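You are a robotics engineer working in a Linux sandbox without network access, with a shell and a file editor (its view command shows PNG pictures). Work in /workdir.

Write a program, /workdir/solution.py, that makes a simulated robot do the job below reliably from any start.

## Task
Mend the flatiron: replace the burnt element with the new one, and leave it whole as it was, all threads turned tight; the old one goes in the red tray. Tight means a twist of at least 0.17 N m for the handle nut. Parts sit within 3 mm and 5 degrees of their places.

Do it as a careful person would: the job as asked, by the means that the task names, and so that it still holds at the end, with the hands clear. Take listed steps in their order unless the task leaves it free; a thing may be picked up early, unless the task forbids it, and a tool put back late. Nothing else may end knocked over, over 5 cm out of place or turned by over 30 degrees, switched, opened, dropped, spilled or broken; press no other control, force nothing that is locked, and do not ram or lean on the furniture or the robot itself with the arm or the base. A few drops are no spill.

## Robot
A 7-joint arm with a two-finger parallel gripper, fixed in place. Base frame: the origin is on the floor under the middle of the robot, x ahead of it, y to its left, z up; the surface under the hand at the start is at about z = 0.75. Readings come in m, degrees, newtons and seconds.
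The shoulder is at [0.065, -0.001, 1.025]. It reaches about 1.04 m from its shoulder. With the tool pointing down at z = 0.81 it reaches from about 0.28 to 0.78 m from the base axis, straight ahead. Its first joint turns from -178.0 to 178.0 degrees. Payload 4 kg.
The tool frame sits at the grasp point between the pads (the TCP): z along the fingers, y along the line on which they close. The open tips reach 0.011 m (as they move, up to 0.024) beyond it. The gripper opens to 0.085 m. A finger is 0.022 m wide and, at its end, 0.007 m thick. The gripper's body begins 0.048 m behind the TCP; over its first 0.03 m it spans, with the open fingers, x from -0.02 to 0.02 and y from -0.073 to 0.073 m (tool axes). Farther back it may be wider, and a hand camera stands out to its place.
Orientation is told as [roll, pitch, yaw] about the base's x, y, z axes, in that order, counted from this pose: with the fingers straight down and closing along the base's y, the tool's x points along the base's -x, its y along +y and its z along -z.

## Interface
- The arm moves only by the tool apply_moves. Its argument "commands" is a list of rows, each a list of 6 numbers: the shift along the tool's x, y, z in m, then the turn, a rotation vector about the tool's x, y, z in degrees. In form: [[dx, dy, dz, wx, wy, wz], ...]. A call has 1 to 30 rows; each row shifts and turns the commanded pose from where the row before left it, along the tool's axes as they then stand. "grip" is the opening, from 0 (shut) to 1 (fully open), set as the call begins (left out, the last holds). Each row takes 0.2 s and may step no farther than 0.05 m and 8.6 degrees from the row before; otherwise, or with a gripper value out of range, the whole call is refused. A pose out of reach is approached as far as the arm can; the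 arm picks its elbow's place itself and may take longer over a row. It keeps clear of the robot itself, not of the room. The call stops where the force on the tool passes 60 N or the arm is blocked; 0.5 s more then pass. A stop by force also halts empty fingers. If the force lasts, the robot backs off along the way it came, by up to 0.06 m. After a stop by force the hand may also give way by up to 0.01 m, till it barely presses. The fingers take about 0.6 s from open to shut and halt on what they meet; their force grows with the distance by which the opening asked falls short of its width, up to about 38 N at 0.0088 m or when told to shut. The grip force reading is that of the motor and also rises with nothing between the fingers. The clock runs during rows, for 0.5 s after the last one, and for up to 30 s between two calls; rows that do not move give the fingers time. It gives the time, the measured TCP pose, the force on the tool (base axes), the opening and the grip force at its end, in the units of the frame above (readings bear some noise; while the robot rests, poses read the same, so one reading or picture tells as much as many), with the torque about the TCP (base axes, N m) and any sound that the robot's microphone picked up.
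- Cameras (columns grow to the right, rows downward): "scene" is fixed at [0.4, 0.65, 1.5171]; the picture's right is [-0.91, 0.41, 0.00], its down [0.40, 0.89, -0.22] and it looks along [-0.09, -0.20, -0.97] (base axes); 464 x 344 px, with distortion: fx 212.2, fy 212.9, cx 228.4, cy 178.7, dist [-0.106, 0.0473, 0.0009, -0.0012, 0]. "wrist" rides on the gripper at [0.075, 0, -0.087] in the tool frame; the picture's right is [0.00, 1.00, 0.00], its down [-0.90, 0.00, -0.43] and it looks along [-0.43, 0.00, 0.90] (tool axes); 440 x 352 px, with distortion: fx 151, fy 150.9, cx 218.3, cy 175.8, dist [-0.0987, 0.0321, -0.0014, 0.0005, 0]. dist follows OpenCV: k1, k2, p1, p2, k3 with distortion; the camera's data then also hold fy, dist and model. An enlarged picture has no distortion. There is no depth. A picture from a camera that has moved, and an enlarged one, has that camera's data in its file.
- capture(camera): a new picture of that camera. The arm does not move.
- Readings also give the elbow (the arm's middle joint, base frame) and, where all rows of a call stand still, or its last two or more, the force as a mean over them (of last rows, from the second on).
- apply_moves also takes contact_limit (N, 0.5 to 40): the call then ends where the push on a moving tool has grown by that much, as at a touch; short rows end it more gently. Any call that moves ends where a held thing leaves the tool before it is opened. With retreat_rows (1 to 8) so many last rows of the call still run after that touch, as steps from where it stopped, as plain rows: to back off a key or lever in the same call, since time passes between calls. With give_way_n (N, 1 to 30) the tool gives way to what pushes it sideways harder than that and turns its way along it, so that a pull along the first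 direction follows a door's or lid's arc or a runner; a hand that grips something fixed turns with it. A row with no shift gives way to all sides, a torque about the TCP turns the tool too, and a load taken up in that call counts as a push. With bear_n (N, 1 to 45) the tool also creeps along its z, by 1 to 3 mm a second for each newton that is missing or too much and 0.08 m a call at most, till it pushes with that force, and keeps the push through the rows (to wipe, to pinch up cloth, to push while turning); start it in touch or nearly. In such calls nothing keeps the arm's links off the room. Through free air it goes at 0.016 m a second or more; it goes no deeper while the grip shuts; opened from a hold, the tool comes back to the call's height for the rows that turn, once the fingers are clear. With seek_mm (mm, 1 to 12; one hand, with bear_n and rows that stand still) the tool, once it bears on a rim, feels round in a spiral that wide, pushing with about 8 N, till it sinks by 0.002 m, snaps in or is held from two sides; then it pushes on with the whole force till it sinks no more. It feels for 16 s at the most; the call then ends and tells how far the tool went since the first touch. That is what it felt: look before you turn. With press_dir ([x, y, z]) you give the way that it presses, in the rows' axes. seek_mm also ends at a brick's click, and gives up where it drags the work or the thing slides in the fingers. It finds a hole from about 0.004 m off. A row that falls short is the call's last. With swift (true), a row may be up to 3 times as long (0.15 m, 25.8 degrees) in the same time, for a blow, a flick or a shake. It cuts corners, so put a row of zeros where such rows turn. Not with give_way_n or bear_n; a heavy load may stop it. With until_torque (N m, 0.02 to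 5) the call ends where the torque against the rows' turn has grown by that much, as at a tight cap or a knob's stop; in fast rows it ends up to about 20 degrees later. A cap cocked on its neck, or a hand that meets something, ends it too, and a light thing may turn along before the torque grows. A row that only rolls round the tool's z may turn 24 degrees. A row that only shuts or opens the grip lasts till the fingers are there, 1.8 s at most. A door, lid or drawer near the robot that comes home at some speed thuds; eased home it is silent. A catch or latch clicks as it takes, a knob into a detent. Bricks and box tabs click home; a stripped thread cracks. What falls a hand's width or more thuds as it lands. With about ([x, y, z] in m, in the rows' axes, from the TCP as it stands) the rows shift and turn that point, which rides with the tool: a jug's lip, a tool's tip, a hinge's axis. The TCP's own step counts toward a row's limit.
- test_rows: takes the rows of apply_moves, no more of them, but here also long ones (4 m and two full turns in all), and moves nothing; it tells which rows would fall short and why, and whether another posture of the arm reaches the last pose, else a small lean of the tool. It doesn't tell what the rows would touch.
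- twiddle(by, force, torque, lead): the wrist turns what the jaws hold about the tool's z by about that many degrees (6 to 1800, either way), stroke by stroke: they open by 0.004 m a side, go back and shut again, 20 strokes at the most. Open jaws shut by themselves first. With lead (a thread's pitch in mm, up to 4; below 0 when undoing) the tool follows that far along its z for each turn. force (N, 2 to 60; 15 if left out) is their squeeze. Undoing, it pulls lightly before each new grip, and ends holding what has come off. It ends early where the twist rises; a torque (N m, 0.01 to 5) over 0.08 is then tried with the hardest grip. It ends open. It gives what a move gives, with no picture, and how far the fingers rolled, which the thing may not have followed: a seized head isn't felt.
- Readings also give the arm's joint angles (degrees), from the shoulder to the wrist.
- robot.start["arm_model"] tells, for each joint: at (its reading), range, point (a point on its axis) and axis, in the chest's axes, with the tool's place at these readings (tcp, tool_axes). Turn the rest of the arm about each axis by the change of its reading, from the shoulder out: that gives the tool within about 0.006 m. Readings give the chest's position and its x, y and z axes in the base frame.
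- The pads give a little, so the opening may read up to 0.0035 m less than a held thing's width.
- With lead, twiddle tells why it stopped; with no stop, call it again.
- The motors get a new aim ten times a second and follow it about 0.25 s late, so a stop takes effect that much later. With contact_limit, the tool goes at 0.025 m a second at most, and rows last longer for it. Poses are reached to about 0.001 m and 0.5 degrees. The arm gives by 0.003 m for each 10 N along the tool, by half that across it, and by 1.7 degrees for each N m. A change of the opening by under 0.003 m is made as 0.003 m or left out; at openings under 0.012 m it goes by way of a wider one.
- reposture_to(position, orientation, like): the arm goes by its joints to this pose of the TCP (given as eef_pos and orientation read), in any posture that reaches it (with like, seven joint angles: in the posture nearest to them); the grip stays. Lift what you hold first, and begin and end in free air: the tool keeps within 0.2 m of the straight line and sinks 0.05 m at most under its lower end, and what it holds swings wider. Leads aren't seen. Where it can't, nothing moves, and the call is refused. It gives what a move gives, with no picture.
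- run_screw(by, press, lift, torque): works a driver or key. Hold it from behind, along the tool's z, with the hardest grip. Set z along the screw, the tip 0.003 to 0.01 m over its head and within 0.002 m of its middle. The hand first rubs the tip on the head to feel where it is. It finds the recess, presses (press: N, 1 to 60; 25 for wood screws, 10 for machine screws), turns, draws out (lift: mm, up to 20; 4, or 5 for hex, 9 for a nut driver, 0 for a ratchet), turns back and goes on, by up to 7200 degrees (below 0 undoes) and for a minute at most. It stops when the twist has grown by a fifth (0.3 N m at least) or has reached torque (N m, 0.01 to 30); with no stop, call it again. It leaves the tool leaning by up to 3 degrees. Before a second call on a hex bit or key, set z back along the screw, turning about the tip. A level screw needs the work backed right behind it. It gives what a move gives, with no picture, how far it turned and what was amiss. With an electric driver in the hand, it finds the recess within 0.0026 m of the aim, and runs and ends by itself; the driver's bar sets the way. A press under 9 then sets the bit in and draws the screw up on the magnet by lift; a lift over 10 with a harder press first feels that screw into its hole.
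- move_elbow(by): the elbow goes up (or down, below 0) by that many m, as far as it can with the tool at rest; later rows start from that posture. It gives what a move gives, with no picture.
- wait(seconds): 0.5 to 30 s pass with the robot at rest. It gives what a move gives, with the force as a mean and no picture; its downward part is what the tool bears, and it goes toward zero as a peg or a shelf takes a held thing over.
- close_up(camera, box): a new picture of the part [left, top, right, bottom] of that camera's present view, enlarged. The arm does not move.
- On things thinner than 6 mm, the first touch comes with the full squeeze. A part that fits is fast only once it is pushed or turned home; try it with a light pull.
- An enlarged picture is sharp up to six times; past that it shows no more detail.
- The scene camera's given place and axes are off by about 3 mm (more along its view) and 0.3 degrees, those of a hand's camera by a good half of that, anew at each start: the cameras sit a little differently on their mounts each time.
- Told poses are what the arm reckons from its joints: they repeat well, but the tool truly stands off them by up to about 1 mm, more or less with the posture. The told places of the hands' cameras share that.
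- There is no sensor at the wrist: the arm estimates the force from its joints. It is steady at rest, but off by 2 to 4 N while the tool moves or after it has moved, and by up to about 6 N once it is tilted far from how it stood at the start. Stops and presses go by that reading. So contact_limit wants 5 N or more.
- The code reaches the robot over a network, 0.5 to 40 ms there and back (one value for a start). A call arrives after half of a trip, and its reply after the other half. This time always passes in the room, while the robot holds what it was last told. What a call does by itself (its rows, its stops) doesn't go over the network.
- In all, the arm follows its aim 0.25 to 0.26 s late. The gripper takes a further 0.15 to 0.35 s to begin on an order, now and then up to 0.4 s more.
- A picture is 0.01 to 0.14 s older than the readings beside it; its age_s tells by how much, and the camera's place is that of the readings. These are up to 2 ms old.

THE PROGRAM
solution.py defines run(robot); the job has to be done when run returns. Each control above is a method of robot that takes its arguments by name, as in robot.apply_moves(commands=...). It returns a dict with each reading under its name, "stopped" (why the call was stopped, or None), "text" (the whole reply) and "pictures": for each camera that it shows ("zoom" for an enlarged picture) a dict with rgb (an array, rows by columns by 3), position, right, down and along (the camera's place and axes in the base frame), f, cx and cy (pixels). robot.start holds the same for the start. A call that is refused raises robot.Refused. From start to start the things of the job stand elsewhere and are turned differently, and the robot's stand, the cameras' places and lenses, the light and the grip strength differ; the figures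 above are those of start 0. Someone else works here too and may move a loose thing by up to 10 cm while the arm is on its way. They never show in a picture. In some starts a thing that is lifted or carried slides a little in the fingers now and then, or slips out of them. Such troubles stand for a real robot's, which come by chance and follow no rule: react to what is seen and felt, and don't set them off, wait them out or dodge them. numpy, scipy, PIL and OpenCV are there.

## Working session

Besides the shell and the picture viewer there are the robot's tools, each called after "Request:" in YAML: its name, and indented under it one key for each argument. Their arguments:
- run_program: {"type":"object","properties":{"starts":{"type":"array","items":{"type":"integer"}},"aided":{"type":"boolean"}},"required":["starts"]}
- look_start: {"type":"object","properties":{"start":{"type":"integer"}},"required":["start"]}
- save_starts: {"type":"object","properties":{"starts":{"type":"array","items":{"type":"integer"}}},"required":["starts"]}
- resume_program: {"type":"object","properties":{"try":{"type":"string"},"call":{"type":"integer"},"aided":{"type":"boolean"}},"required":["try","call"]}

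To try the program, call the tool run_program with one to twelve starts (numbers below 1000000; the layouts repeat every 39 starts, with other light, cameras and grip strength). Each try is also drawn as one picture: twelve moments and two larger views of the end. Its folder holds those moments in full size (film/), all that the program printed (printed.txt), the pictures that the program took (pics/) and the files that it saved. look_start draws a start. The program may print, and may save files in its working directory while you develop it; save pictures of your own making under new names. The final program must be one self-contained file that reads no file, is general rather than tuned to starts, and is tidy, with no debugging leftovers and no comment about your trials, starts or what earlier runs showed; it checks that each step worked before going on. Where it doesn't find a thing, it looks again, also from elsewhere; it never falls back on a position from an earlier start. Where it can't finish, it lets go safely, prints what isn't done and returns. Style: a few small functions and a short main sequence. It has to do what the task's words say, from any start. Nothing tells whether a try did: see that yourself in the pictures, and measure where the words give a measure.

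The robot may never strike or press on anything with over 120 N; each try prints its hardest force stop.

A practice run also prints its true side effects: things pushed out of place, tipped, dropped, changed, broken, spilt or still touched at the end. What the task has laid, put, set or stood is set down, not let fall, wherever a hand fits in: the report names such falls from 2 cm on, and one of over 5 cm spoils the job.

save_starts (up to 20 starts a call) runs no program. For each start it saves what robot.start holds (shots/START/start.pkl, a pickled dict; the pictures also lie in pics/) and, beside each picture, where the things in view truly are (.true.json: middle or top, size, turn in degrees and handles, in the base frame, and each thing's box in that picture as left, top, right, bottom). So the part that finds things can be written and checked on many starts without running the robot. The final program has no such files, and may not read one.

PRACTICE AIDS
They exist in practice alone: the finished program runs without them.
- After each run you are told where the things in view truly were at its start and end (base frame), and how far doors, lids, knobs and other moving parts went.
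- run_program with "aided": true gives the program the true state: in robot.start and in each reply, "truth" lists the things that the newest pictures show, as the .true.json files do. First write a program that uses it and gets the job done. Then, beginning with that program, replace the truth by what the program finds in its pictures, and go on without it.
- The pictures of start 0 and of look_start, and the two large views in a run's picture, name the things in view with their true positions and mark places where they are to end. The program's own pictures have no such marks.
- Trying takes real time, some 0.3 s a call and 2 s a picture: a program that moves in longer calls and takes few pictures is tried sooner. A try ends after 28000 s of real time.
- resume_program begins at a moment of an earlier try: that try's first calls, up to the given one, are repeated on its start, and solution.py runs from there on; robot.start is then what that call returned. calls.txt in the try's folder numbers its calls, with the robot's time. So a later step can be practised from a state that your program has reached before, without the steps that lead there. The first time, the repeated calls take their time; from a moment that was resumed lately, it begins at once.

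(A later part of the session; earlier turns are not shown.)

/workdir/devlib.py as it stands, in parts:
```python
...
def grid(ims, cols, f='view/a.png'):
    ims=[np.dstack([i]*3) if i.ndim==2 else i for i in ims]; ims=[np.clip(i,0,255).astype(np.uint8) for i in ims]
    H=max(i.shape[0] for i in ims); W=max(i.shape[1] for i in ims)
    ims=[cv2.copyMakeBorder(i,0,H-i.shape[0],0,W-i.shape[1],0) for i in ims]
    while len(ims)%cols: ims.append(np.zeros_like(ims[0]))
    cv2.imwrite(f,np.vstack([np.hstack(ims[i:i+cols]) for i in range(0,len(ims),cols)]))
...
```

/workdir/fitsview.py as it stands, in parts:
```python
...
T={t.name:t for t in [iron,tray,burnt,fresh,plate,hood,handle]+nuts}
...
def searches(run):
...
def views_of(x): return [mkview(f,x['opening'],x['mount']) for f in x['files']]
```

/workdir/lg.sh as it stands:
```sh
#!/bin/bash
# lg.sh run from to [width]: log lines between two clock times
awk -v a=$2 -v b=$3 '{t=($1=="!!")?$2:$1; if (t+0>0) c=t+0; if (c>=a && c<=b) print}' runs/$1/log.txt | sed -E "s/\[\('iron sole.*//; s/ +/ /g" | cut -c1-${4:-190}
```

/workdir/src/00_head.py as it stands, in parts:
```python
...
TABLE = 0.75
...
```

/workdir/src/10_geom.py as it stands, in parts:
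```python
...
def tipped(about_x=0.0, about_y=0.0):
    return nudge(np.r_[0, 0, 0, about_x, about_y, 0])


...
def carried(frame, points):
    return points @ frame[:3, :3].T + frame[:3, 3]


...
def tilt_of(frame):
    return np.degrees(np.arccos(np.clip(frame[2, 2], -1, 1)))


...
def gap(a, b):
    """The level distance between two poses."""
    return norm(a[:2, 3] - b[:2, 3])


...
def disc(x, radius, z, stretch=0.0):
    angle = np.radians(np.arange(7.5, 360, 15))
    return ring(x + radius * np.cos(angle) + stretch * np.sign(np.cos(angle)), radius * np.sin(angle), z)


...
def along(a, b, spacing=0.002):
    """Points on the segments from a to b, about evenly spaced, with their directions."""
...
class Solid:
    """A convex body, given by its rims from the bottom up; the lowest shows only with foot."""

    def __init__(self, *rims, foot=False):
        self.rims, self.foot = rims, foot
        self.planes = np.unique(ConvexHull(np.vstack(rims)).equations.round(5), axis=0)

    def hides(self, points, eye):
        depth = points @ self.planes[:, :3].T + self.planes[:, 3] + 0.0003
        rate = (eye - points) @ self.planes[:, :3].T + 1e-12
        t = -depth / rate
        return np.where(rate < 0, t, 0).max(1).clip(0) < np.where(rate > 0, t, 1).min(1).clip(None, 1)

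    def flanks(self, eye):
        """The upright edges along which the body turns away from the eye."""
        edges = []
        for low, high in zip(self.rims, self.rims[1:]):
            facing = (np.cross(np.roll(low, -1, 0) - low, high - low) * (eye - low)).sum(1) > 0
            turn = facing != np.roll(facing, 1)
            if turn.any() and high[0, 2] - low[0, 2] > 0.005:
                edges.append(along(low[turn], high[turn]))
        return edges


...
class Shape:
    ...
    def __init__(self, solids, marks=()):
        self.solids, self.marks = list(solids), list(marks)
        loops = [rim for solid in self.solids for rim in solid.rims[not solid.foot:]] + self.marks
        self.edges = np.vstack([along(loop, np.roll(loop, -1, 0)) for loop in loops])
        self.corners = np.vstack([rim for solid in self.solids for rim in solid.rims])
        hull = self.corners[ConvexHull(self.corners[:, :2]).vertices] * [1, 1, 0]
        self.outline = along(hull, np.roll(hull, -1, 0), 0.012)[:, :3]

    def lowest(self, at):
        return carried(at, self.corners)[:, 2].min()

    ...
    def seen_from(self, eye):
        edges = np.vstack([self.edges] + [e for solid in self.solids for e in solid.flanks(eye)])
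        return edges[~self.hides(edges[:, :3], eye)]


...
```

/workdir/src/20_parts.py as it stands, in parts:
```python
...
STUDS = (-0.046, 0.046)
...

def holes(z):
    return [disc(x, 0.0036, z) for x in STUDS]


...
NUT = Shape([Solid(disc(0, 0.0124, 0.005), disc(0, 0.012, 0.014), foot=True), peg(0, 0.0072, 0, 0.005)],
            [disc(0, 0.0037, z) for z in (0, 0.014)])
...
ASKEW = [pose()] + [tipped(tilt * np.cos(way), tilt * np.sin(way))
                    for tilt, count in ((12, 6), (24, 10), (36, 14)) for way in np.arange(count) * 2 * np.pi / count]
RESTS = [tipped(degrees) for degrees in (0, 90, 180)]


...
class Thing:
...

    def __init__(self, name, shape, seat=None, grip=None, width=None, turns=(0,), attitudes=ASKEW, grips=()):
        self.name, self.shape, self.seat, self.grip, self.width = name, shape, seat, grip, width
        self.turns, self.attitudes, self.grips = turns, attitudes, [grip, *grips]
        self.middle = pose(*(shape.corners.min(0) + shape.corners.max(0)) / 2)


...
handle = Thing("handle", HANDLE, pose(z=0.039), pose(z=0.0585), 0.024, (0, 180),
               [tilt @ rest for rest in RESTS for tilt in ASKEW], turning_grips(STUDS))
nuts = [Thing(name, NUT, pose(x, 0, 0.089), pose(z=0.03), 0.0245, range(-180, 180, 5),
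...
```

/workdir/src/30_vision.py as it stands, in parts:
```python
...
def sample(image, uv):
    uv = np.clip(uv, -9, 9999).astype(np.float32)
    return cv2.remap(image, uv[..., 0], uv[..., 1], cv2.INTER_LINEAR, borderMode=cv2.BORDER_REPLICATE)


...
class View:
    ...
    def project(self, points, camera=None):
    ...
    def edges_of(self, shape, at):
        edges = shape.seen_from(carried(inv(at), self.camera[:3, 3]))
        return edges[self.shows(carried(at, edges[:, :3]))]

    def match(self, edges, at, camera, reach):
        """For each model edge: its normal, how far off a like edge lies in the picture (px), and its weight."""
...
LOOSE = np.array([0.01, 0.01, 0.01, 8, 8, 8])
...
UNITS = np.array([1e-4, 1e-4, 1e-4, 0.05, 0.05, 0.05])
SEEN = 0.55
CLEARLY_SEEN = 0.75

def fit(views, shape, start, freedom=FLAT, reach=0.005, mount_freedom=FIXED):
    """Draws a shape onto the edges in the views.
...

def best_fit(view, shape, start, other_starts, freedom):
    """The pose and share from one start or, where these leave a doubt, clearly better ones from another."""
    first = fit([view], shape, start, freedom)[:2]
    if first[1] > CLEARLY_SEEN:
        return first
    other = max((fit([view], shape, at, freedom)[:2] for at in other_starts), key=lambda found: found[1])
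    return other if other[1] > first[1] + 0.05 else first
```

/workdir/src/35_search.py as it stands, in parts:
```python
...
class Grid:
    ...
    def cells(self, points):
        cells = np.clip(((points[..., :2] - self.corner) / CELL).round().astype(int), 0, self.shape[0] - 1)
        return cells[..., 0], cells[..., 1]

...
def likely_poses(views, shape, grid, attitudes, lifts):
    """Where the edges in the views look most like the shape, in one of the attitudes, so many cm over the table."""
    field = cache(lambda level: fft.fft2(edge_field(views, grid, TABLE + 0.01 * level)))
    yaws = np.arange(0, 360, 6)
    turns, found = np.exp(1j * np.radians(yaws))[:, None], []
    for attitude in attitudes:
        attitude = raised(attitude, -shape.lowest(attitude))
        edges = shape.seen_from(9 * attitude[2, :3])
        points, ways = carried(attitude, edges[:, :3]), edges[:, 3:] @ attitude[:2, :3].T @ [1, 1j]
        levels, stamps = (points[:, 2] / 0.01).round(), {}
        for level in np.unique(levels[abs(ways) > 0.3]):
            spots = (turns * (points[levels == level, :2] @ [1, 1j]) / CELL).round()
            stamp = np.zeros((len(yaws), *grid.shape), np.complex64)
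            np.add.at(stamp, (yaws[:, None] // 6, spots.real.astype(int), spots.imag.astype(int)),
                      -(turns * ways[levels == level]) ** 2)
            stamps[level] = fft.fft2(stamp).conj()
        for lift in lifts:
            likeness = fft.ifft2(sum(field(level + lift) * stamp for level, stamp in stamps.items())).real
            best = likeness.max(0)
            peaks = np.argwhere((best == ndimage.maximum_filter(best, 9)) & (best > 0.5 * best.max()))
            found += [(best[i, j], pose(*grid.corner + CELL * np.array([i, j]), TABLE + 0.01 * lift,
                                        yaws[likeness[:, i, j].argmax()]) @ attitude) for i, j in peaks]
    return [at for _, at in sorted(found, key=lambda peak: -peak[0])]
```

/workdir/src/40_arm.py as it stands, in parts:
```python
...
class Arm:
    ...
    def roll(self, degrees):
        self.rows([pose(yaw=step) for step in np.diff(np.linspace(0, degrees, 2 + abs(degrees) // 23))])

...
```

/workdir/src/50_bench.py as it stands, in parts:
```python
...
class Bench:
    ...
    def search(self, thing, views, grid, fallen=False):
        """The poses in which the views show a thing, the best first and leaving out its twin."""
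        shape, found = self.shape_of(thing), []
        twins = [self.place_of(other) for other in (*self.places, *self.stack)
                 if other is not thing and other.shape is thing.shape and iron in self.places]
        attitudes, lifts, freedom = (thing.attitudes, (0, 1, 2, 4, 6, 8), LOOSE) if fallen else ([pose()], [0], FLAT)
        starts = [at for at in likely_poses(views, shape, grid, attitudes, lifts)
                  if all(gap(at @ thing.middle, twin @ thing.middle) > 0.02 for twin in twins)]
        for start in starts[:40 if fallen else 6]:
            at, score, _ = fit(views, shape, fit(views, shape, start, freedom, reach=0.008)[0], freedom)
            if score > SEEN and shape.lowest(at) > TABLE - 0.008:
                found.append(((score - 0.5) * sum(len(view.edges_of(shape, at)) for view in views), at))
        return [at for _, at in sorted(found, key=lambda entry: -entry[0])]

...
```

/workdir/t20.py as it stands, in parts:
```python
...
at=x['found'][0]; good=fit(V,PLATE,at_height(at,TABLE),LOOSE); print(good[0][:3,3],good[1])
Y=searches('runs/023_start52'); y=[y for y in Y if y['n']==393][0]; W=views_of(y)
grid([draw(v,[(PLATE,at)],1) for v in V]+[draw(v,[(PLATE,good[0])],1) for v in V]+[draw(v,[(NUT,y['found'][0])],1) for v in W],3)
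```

View /workdir/view/a.png

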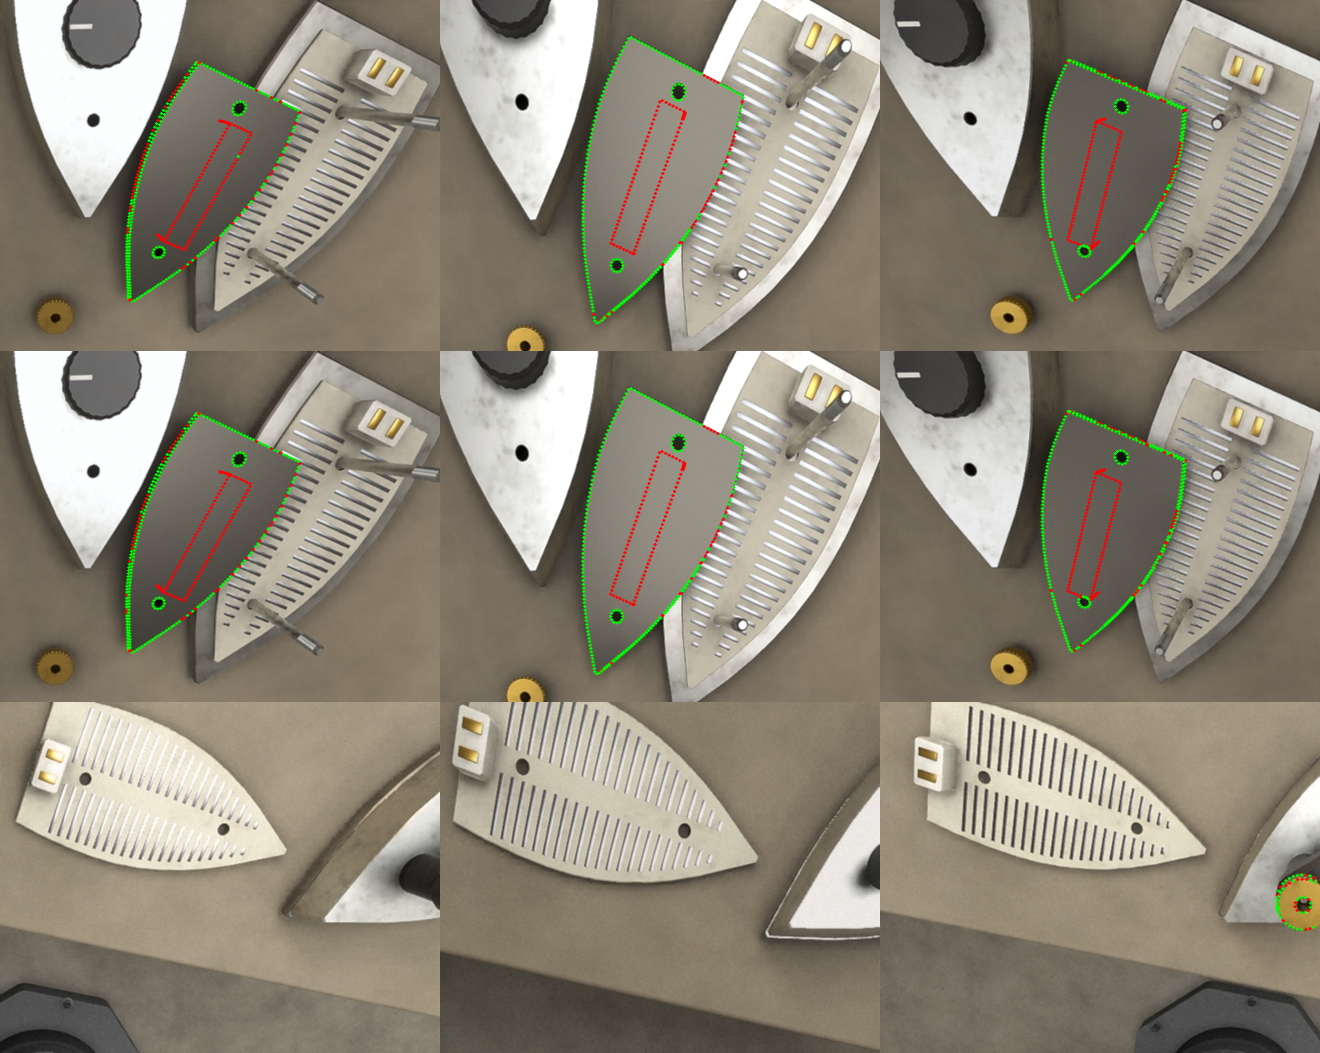

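```bash
cd /workdir && for r in 47 39 41 52; do echo "== $r"; grep -E "DROPPED|MISHAP|!!|examined|TURN_UP|grip .* \[[1-9]|lowered False|hold False|bare False|seated .* False|SLIDE" runs/023_start$r/log.txt | awk -v r=$r '!(r==52 && $1>374 && $1<789)' | sed -E "s/\[\('iron sole.*//; s/ +/ /g" | cut -c1-170; done; ./lg.sh 023_start60 480 512; ./lg.sh 023_start41 985 1001
```

```text
== 47
 43.7 #15 SLIDE_IRON (0.4891 0.4296 0.7500 y-133.0 t0.0) None real 68
 208.6 #98 DROPPED rear nut (0.1925 0.5020 0.8688 y50.1 t0.1) [0.1934, 0.5019, 0.8083]
 212.8 #98 MISHAP ('the arm the held thing left the tool',) 
 244.5 #116 examined rear nut True (0.1942 0.5043 0.7500 y47.9 t0.0)
 660.9 #349 DROPPED hood (0.4910 0.4288 0.8394 y-133.3 t0.0) [0.4905, 0.429, 0.8793]
 665.8 #349 MISHAP ('the arm the held thing left the tool',) 
1068.9 #621 SLIDE_IRON (0.5293 0.4615 0.7500 y-133.0 t0.0) None real 1466
== 39
 !! 762.6 #439 apply_moves n22 {} p[0.1946, 0.4098, 0.8979] o[-0.1, 0.0, -87.9] F[1.6, 0.1, 0.0] M[-0.16, 0.32, 0.14] w0.0 q3 -58.3 q7 -14.5 stopped in row 7: the held th
 762.6 #439 MISHAP ('the arm stopped in row 7: the held thing left the tool',) 
 790.5 #457 examined front nut True (0.1785 0.4231 0.7500 y-88.4 t0.0)
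== 41
 574.7 #316 DROPPED handle (0.5319 0.3970 0.8698 y-170.4 t0.2) [0.3421, 0.5086, 0.9247]
 579.7 #316 MISHAP ('the arm the held thing left the tool',) 
 632.5 #334 examined handle True (0.3420 0.5089 0.7500 y164.6 t0.0)
1000.7 #585 MISHAP ('the front nut has seized above its seat',) 
== 52
 89.5 #34 SLIDE_IRON (0.5225 0.4306 0.7500 y177.0 t0.0) None real 114
 370.1 #182 DROPPED front nut (0.4795 0.4328 0.8571 y-34.2 t0.5) [0.4787, 0.432, 0.8976]
 373.5 #182 MISHAP ('the arm the held thing left the tool',) 
 789.8 #393 examined front nut True (0.4776 0.4331 0.8436 y167.2 t3.5)
1073.4 #548 DROPPED hood (0.4827 0.5695 0.8666 y-109.8 t2.4) [0.4802, 0.563, 0.9217]
1079.1 #548 MISHAP ('the arm the held thing left the tool',) 
1129.3 #566 examined hood True (0.4797 0.5613 0.7500 y179.6 t0.0)
1561.3 #845 SLIDE_IRON (0.5682 0.4367 0.7500 y-168.0 t0.0) None real 2155
 481.3 #266 fit ['FLAT'] score 0.92 moved -0.0 0.2 -0.4 0.1 0.0 0.1 (0.5194 0.0895 0.7496 y140.1 t0.1) 
 481.3 #266 grip pressure plate [0] hand (0.5194 0.0895 0.7830 y140.1 t0.0) twist -51
 488.5 #272 fit ['PINCHED'] score 0.73 moved 0.0 0.4 -0.2 -0.0 0.1 -0.1 (0.5184 0.0893 0.8681 y140.2 t0.3) 
 488.5 #272 hold True pressure plate 0.0 0.4 -0.2 -0.0 0.1 -0.1 0.014
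 488.5 #272 PUT_ON pressure plate real 604
 488.5 #272 THREAD_ON (0.0000 0.0000 0.0000 y0.0 t0.0) pressure plate real 604
 493.0 #274 fit ['FLAT'] score 0.83 moved 0.2 -0.3 -0.4 -0.0 0.0 -0.2 (0.4769 0.2402 0.7496 y-164.1 t0.0) 
 493.0 #274 fit ['SNUG'] score 0.84 moved -0.1 0.2 0.0 -0.0 0.0 0.1 (0.4770 0.2401 0.7496 y-164.1 t0.0) 
 494.9 #276 fit ['PINCHED'] score 0.74 moved -0.4 -0.1 0.5 -0.3 -0.2 0.1 (0.4768 0.2408 0.8684 y-163.6 t0.0) 
 494.9 #276 hold True pressure plate -0.4 0.2 0.3 -0.3 -0.1 0.0 0.014
 499.9 #279 fit ['PINCHED'] score 0.78 moved 0.9 0.1 -0.4 -0.1 0.4 -0.1 (0.4757 0.2396 0.8385 y-164.2 t0.5) 
 499.9 #279 hold True pressure plate 0.4 0.3 -0.1 -0.5 0.3 -0.0 0.014
 511.9 #282 lowered False over 6.4 [-1.9, 1.5, -2.9] True
 987.7 #571 final stroke None twist -97
1000.7 #584 final stroke 0.35333333333333333 twist 46
1000.7 #585 fit ['PINCHED'] score 0.76 moved -3.6 0.0 2.6 -0.2 3.8 0.2 (0.3000 0.3893 0.8415 y-75.4 t3.5) 
1000.7 #585 hold True front nut -3.6 0.0 2.6 -0.2 3.8 0.2 0.0244
1000.7 #585 MISHAP ('the front nut has seized above its seat',) 
the front nut has seized above its seat
```

```bash
cd /workdir && sed -n '255,262p;276,286p' runs/023_start60/moves.txt | cut -c1-200; ./lg.sh 023_start60 440 480; grep -h "lowered" runs/02[1-3]*/log.txt | awk '{print $4, $6}' | sort | uniq -c | sort -k3 -n | awk '{printf "%s:%s:%s ", $2, $3, $1}'
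```

```text
456.2 #255 apply_moves n1 {} p[0.5462, 0.2606, 0.8886] o[-0.2, 0.3, 15.9] F[-0.5, 0.3, -1.9] M[0.07, -0.32, 0.1] w0.026 q3 -85.2 q7 125.0  
458.3 #256 apply_moves n8 {'contact_limit': 6} p[0.5462, 0.2604, 0.873] o[-0.2, 0.3, 15.9] F[-0.4, 0.7, 0.2] M[-0.01, -0.18, 0.2] w0.026 q3 -84.3 q7 124.5  
#257 close_up {'camera': 'wrist', 'box': [0, 0, 438, 350]}
464.9 #258 apply_moves n30 {'contact_limit': 6} p[0.546, 0.2597, 0.8126] o[-0.2, 0.3, 15.9] F[-0.5, 0.3, -0.4] M[0.07, -0.34, 0.09] w0.026 q3 -82.2 q7 122.0  
468.2 #259 apply_moves n13 {'contact_limit': 6} p[0.5462, 0.2604, 0.7907] o[-0.1, 0.9, 15.9] F[-0.7, -0.5, 1.3] M[0.17, -0.23, 0.06] w0.026 q3 -80.5 q7 122.1 stopped in row 13: the force on the tool c
469.4 #260 apply_moves n1 {'grip': 0.47058823529411764} p[0.5451, 0.2598, 0.7905] o[-0.1, 0.4, 15.9] F[-1.1, 0.1, 0.0] M[0.08, -0.22, -0.01] w0.04 q3 -80.5 q7 121.5  
471.5 #261 apply_moves n4 {} p[0.5456, 0.2589, 0.9093] o[-0.1, 0.4, 15.9] F[0.0, 1.0, 1.6] M[-0.06, -0.04, 0.01] w0.04 q3 -86.4 q7 125.9  
473.5 #262 apply_moves n4 {} p[0.504, 0.2474, 0.9102] o[-0.1, -0.3, 16.0] F[-0.9, 1.5, 0.4] M[0.05, -0.32, -0.09] w0.04 q3 -87.6 q7 119.4  
#276 close_up {'camera': 'wrist', 'box': [130, 122, 307, 264]}
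497.6 #277 apply_moves n1 {} p[0.4765, 0.2407, 0.8886] o[0.1, 0.1, -164.1] F[-0.7, 0.8, -3.2] M[-0.16, -0.29, -0.01] w0.014 q3 -53.3 q7 -46.2  
499.9 #278 apply_moves n9 {'contact_limit': 6} p[0.4762, 0.2399, 0.8712] o[0.2, 0.0, -164.1] F[0.4, 1.6, -3.1] M[-0.16, -0.12, -0.06] w0.014 q3 -52.0 q7 -47.1  
#279 close_up {'camera': 'wrist', 'box': [129, 121, 308, 264]}
508.5 #280 apply_moves n30 {'contact_limit': 6} p[0.4765, 0.2397, 0.8119] o[0.6, 0.0, -164.1] F[-1.2, 1.0, -4.4] M[-0.07, -0.26, -0.07] w0.014 q3 -48.0 q7 -51.3  
510.5 #281 apply_moves n11 {'contact_limit': 6} p[0.4768, 0.2397, 0.8031] o[0.4, 0.3, -164.1] F[-2.4, 1.0, -2.4] M[-0.03, -0.4, 0.02] w0.014 q3 -47.2 q7 -51.8 stopped in row 7: the force on the tool c
511.9 #282 apply_moves n7 {'contact_limit': 9} p[0.4768, 0.2397, 0.8031] o[0.3, 0.4, -164.1] F[-1.9, 1.5, -2.9] M[-0.08, -0.3, -0.02] w0.014 q3 -47.1 q7 -51.7 stopped in row 4: the force on the tool c
515.8 #283 apply_moves n17 {'contact_limit': 12} p[0.4766, 0.2396, 0.8864] o[0.5, -0.1, -164.1] F[-0.9, 0.7, -5.5] M[-0.08, -0.23, -0.13] w0.014 q3 -52.8 q7 -46.2  
516.5 #284 apply_moves n1 {} p[0.4762, 0.2396, 0.9017] o[0.5, -0.1, -164.1] F[-1.2, -0.7, -5.6] M[0.16, -0.23, -0.2] w0.014 q3 -53.4 q7 -45.2  
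518.3 #285 apply_moves n6 {} p[0.391, 0.3514, 0.9013] o[0.0, -0.2, -164.1] F[-1.3, 2.4, -5.9] M[-0.42, -0.23, -0.12] w0.014 q3 -52.2 q7 -60.7  
#286 close_up {'camera': 'wrist', 'box': [229, 43, 421, 197]}
 440.2 #244 fit ['FLAT'] score 0.94 moved 0.7 1.2 -0.1 -0.0 0.0 0.1 (0.1678 0.4250 0.7499 y126.0 t0.0) 
 440.2 #244 grip new element [0] hand (0.2107 0.3659 0.7810 y-54.0 t0.0) twist 58
 447.0 #250 fit ['PINCHED'] score 0.87 moved -0.2 0.0 0.7 -0.0 -0.1 0.1 (0.1680 0.4246 0.8691 y125.9 t0.2) 
 447.0 #250 hold True new element -0.2 0.0 0.7 -0.0 -0.1 0.1 0.026
 447.0 #250 PUT_ON new element real 556
 447.0 #250 THREAD_ON (0.0000 0.0000 0.0000 y0.0 t0.0) new element real 556
 453.6 #252 fit ['FLAT'] score 0.84 moved 0.1 0.0 -0.6 -0.0 0.0 0.3 (0.4772 0.2400 0.7494 y-164.0 t0.1) 
 453.6 #252 fit ['SNUG'] score 0.85 moved 0.1 0.0 0.0 0.0 -0.0 0.1 (0.4772 0.2400 0.7495 y-163.9 t0.1) 
 455.4 #254 fit ['PINCHED'] score 0.84 moved -1.7 -0.1 -3.4 0.0 0.4 -0.0 (0.4799 0.2405 0.8653 y-164.1 t0.4) 
 455.4 #254 hold True new element -1.9 -0.1 -2.7 0.0 0.3 0.0 0.026
 458.3 #257 fit ['PINCHED'] score 0.89 moved 0.1 -0.0 -0.2 -0.2 0.4 0.1 (0.4778 0.2407 0.8396 y-164.0 t0.4) 
 458.3 #257 hold True new element -1.8 -0.1 -2.9 -0.1 0.7 0.1 0.026
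 468.2 #259 lowered True over -2.6 [-0.7, -0.5, 1.3] True
 473.5 #263 fit ['FLAT'] score 0.78 moved -0.0 -0.1 -0.6 0.0 0.0 -0.3 (0.4771 0.2401 0.7494 y-164.2 t0.0) 
 473.5 #263 fit ['SNUG'] score 0.82 moved 1.0 -0.3 0.0 0.0 -0.0 -0.2 (0.4761 0.2402 0.7594 y-164.4 t0.0) 
 473.5 #263 seated new element True
 473.5 #263 PICK_UP pressure plate None real 589
True:-3.9:1 True:-2.6:2 True:-1.0:1 True:-0.8:1 True:-0.6:1 True:-0.5:6 True:-0.4:4 True:-0.3:4 True:-0.2:2 True:-0.1:6 True:-0.0:2 True:0.0:2 True:0.1:7 True:0.2:3 True:0.3:5 True:0.4:8 True:0.5:4 True:0.6:2 True:0.7:2 True:0.8:3 True:0.9:2 True:1.0:2 True:1.1:1 False:6.4:1 
```

```bash
cd /workdir && cat > t21.py <<'EOF'
from fitsview import *
import scipy.linalg as sl
def ev(views, shape, at):
    A=np.zeros((2,2)); Bm=np.eye(2)*1e-6; col=[]
    for view in views:
        edges=view.edges_of(shape,at)
        if not len(edges): continue
        n,off,w=view.match(edges,at,view.camera,1.5); agree=(w>0)&(abs(off)<1.2)
        ways=edges[:,3:]@at[:2,:3].T
        A+=(ways.T*agree)@ways; Bm+=ways.T@ways
        c=shape.corners; pts=c.mean(0)+.6*(c-c.mean(0))
        t=sample(view.tone,view.project(carried(at,pts))[None])[0]; col.append(np.log(t[:,0]/t[:,2]))
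    return sl.eigh(A,Bm)[0][0], np.linalg.eigvalsh(A-.45*Bm)[0], np.median(np.concatenate(col))
for r in ('023_start52','023_start47','023_start39'):
  for x in searches('runs/'+r):
    if 'nut' not in x['thing']: continue
    V=views_of(x); tb=x['bench'].table; out=[]
    last=None
    for at in x['found'][:4]:
        if last is not None and gap(at,last)<.01: continue
        last=at
        out.append('(%.2f %.2f %.3f t%.0f top%d s%.2f e%.2f %.0f c%.2f)'%(*at[:3,3],tilt_of(at),tb.top[tb.grid.cells(at[:3,3])],fit(V,NUT,at,LOOSE,reach=.001)[1],*ev(V,NUT,at)))
    if out: print(r[4:],x['n'],x['close'],*out[:2])
EOF
python3 t21.py
```

```text
start52 196 False (0.74 0.23 0.769 t89 top1 s0.60 e0.00 -11 c0.37)
start52 202 True (0.70 0.26 0.768 t94 top1 s0.58 e0.04 -15 c0.53) (0.73 0.23 0.764 t94 top1 s0.57 e0.01 -16 c0.55)
start52 208 False (0.20 0.79 0.808 t80 top1 s0.71 e0.09 -10 c0.06)
start52 219 False (0.16 0.38 0.802 t103 top0 s0.67 e0.09 -5 c0.05)
start52 225 True (0.30 0.37 0.782 t89 top0 s0.59 e0.08 -4 c0.08)
start52 236 False (0.12 0.39 0.783 t100 top0 s0.69 e0.05 -5 c0.01) (0.30 0.29 0.774 t99 top0 s0.67 e0.04 -5 c0.00)
start52 260 False (0.73 0.24 0.768 t89 top1 s0.60 e0.00 -22 c0.33) (0.12 0.39 0.783 t100 top0 s0.69 e0.05 -5 c0.01)
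start52 266 True (0.74 0.23 0.760 t94 top1 s0.58 e0.04 -15 c0.53)
start52 284 False (0.33 0.29 0.821 t103 top0 s0.63 e0.05 -8 c0.04) (-0.10 0.37 0.762 t101 top0 s0.63 e0.06 -5 c0.02)
start52 306 False (0.40 0.11 0.763 t97 top0 s0.65 e0.11 -4 c-0.00) (0.44 0.11 0.841 t100 top0 s0.61 e0.06 -5 c-0.00)
start52 324 False (0.72 0.24 0.779 t90 top1 s0.60 e0.00 -22 c0.32) (0.73 0.24 0.776 t90 top1 s0.59 e0.00 -22 c0.33)
start52 336 False (-0.09 0.39 0.802 t102 top0 s0.63 e0.06 -5 c0.02)
start52 342 True (0.07 0.35 0.763 t90 top0 s0.84 e0.17 -3 c0.25)
start52 358 False (0.37 0.50 0.802 t91 top1 s0.67 e0.00 -16 c0.07) (0.35 0.52 0.762 t90 top1 s0.61 e0.00 -16 c0.08)
start52 370 True (0.29 0.33 0.760 t94 top0 s0.54 e0.09 -4 c0.16)
start52 376 False (0.26 0.76 0.791 t98 top0 s0.62 e0.05 -15 c0.07) (0.32 0.70 0.774 t102 top0 s0.62 e0.11 -17 c0.08)
start52 387 False (0.38 0.50 0.775 t90 top1 s0.57 e0.00 -16 c0.08)
start52 393 True (0.48 0.43 0.844 t4 top1 s0.71 e0.64 5 c0.48)
start47 110 False (0.19 0.50 0.748 t4 top1 s0.73 e0.77 36 c0.24) (0.21 0.62 0.801 t89 top0 s0.72 e0.13 -8 c0.02)
start47 116 True (0.19 0.50 0.749 t3 top1 s0.89 e0.90 52 c0.19)
start39 451 False (0.18 0.42 0.747 t1 top1 s0.86 e0.84 42 c0.46) (0.46 0.21 0.760 t94 top1 s0.66 e0.02 -16 c0.32)
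start39 457 True (0.18 0.42 0.750 t4 top1 s0.84 e0.82 42 c0.25)
```

```bash
cd /workdir && python3 - <<'EOF'
import re
def sub(f,a,b,c=1):
    s=open(f).read(); assert a in s,(f,a); open(f,'w').write(s.replace(a,b,c))
open('ed.py','w').write('''def sub(f,a,b,c=1):
    import glob
    f=glob.glob('/workdir/src/'+f+'*')[0] if '/' not in f else f
    s=open(f).read(); assert a in s,(f,a); open(f,'w').write(s.replace(a,b,c))
''')
from ed import sub
sub('10','''    """A convex body, given by its rims from the bottom up; the lowest shows only with foot."""''','''    """A convex body, given by its rims from the bottom up; the one that it rests on shows only with foot."""''')
sub('10','''        loops = [rim for solid in self.solids for rim in solid.rims[not solid.foot:]] + self.marks
        self.edges = np.vstack([along(loop, np.roll(loop, -1, 0)) for loop in loops])
''','''        self.edges, self.under_edges = (np.vstack([along(loop, np.roll(loop, -1, 0)) for loop in self.marks + [
            rim for solid in self.solids for rim in solid.rims[::way][not solid.foot:]]]) for way in (1, -1))
''')
sub('10','''        edges = np.vstack([self.edges] + [e for solid in self.solids for e in solid.flanks(eye)])
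''','''        flanks = [edges for solid in self.solids for edges in solid.flanks(eye)]
        edges = np.vstack([self.edges if eye[2] > 0 else self.under_edges] + flanks)
''')
sub('20','''def holes(z):
    return [disc(x, 0.0036, z) for x in STUDS]''','''def holes(top):
    return [disc(x, 0.0036, z) for x in STUDS for z in (0, top)]''')
sub('30','''def best_fit(''','''def evidence(views, shape, at):
    """By how many edges the views bear a pose out beyond chance, in the direction in which they do so least."""
    total = np.zeros((2, 2))
    for view in views:
        edges = view.edges_of(shape, at)
        if len(edges):
            _, offset, weight = view.match(edges, at, view.camera, 1.5)
            ways = edges[:, 3:] @ at[:2, :3].T
            total += (ways.T * (((weight > 0) & (abs(offset) < 1.2)) - CHANCE)) @ ways
    return np.linalg.eigvalsh(total)[0]


def best_fit(''')
sub('30','''SEEN = 0.55
''','''CHANCE = 0.42
SEEN = 0.55
''')
sub('35','''        points, ways = carried(attitude, edges[:, :3]), edges[:, 3:] @ attitude[:2, :3].T @ [1, 1j]
''','''        points, ways = carried(attitude, edges[:, :3]), edges[:, 3:] @ attitude[:2, :3].T
        ways = ways @ [1, 1j] * np.sqrt((ways @ inv(ways.T @ ways) * ways).sum(1) / (ways ** 2 + 1e-9).sum(1))
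''')
sub('35','''np.unique(levels[abs(ways) > 0.3])''','''np.unique(levels[abs(ways) > 0.3 * abs(ways).max()])''')
sub('50','''(thing.attitudes, (0, 1, 2, 4, 6, 8), LOOSE)''','''(thing.attitudes, (0, 1, 3, 5, 7, 9), LOOSE)''')
sub('50','''            at, score, _ = fit(views, shape, fit(views, shape, start, freedom, reach=0.008)[0], freedom)
            if score > SEEN and shape.lowest(at) > TABLE - 0.008:
                found.append(((score - 0.5) * sum(len(view.edges_of(shape, at)) for view in views), at))
        return [at for _, at in sorted(found, key=lambda entry: -entry[0])]''','''            at = fit(views, shape, fit(views, shape, start, freedom, reach=0.008)[0], freedom)[0]
            if shape.lowest(at) > TABLE - 0.008:
                found.append((evidence(views, shape, at), at))
        return [at for weight, at in sorted(found, key=lambda entry: -entry[0]) if weight > 0]''')
sub('20','''RESTS = [tipped(degrees) for degrees in (0, 90, 180)]
''','''EITHER_WAY = [tilt @ tipped(degrees) for degrees in (0, 180) for tilt in ASKEW]
''')
sub('20','''attitudes=ASKEW''','''attitudes=EITHER_WAY''')
sub('20','''[tilt @ rest for rest in RESTS for tilt in ASKEW]''','''EITHER_WAY + [tilt @ tipped(90) for tilt in ASKEW]''')
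EOF
cat > t22.py <<'EOF'
from fitsview import *
for r,ns in [(a.split(':')[0],[int(n) for n in a.split(':')[1].split(',') if n]) for a in sys.argv[1:]]:
  for x in searches('runs/'+r):
    if ns and x['n'] not in ns: continue
    V=views_of(x); th=T[x['thing']]; t=time.time()
    f=x['bench'].search(th,V,x['grid'],True); out=[]; seen=[]
    for at in f:
        if any(gap(at,l)<.01 and abs(tilt_of(at)-tilt_of(l))<20 for l in seen): continue
        seen.append(at); out.append('(%.4f %.4f %.4f t%.0f s%.2f e%.0f)'%(*at[:3,3],tilt_of(at),fit(V,th.shape,at,LOOSE,reach=.001)[1],evidence(V,th.shape,at)))
    print(r[4:],x['n'],th.name,'close' if x['close'] else '',len(f),*out[:3],'%.0fs'%(time.time()-t),flush=True)
EOF
python3 t22.py 023_start52:196,208,219,236,260,342,393,560,566 023_start47: 023_start39: > /tmp/a.txt & python3 t22.py 023_start60:301,307 023_start41: ; wait; cat /tmp/a.txt
```

```text
start60 301 pressure plate  7 (0.6668 0.1096 0.8267 t172 s0.56 e34) 36s
start60 307 pressure plate close 2 (0.4399 0.2910 0.7716 t180 s0.84 e109) 12s
start41 328 handle  26 (0.3424 0.5099 0.7511 t1 s0.77 e68) (0.5943 0.2831 0.7847 t102 s0.45 e26) 62s
start41 334 handle close 26 (0.3421 0.5091 0.7504 t0 s0.88 e73) 19s
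start52 196 front nut  4 (0.4785 0.4342 0.8441 t1 s0.79 e32) (0.4726 0.4364 0.8473 t40 s0.57 e5) (0.4777 0.4336 0.8591 t173 s0.51 e4) 6s
start52 208 front nut  1 (0.4740 0.4348 0.8488 t30 s0.63 e24) 8s
start52 219 front nut  3 (0.4786 0.4342 0.8442 t2 s0.74 e30) (0.4723 0.4363 0.8467 t43 s0.50 e3) 5s
start52 236 front nut  4 (0.4788 0.4347 0.8402 t5 s0.69 e26) (0.4779 0.4344 0.8571 t174 s0.52 e6) (0.4724 0.4356 0.8457 t42 s0.48 e3) 4s
start52 260 front nut  2 (0.4733 0.4350 0.8480 t34 s0.54 e3) (0.4784 0.4338 0.8588 t176 s0.47 e1) 8s
start52 342 front nut close 0 3s
start52 393 front nut close 4 (0.4773 0.4330 0.8439 t6 s0.77 e9) (0.3253 0.6025 0.7707 t89 s0.41 e6) (0.4962 0.4136 0.7481 t1 s0.57 e0) 3s
start52 560 hood  16 (0.4794 0.5626 0.7501 t1 s0.92 e174) (0.4774 0.5603 0.7911 t165 s0.46 e25) 42s
start52 566 hood close 15 (0.4797 0.5613 0.7492 t0 s0.94 e189) 16s
start47 110 rear nut  6 (0.1933 0.5034 0.7480 t4 s0.73 e40) (0.1937 0.5052 0.7664 t177 s0.54 e16) (0.1862 0.5055 0.7593 t49 s0.60 e10) 6s
start47 116 rear nut close 7 (0.1942 0.5043 0.7493 t3 s0.89 e55) (0.1937 0.5031 0.7680 t175 s0.46 e5) 6s
start39 451 front nut  8 (0.1779 0.4236 0.7466 t1 s0.86 e45) (0.1745 0.4286 0.7481 t41 s0.77 e27) (0.1785 0.4234 0.7654 t177 s0.63 e20) 6s
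start39 457 front nut close 7 (0.1784 0.4231 0.7498 t4 s0.87 e47) (0.1782 0.4219 0.7678 t177 s0.56 e15) 5s
```

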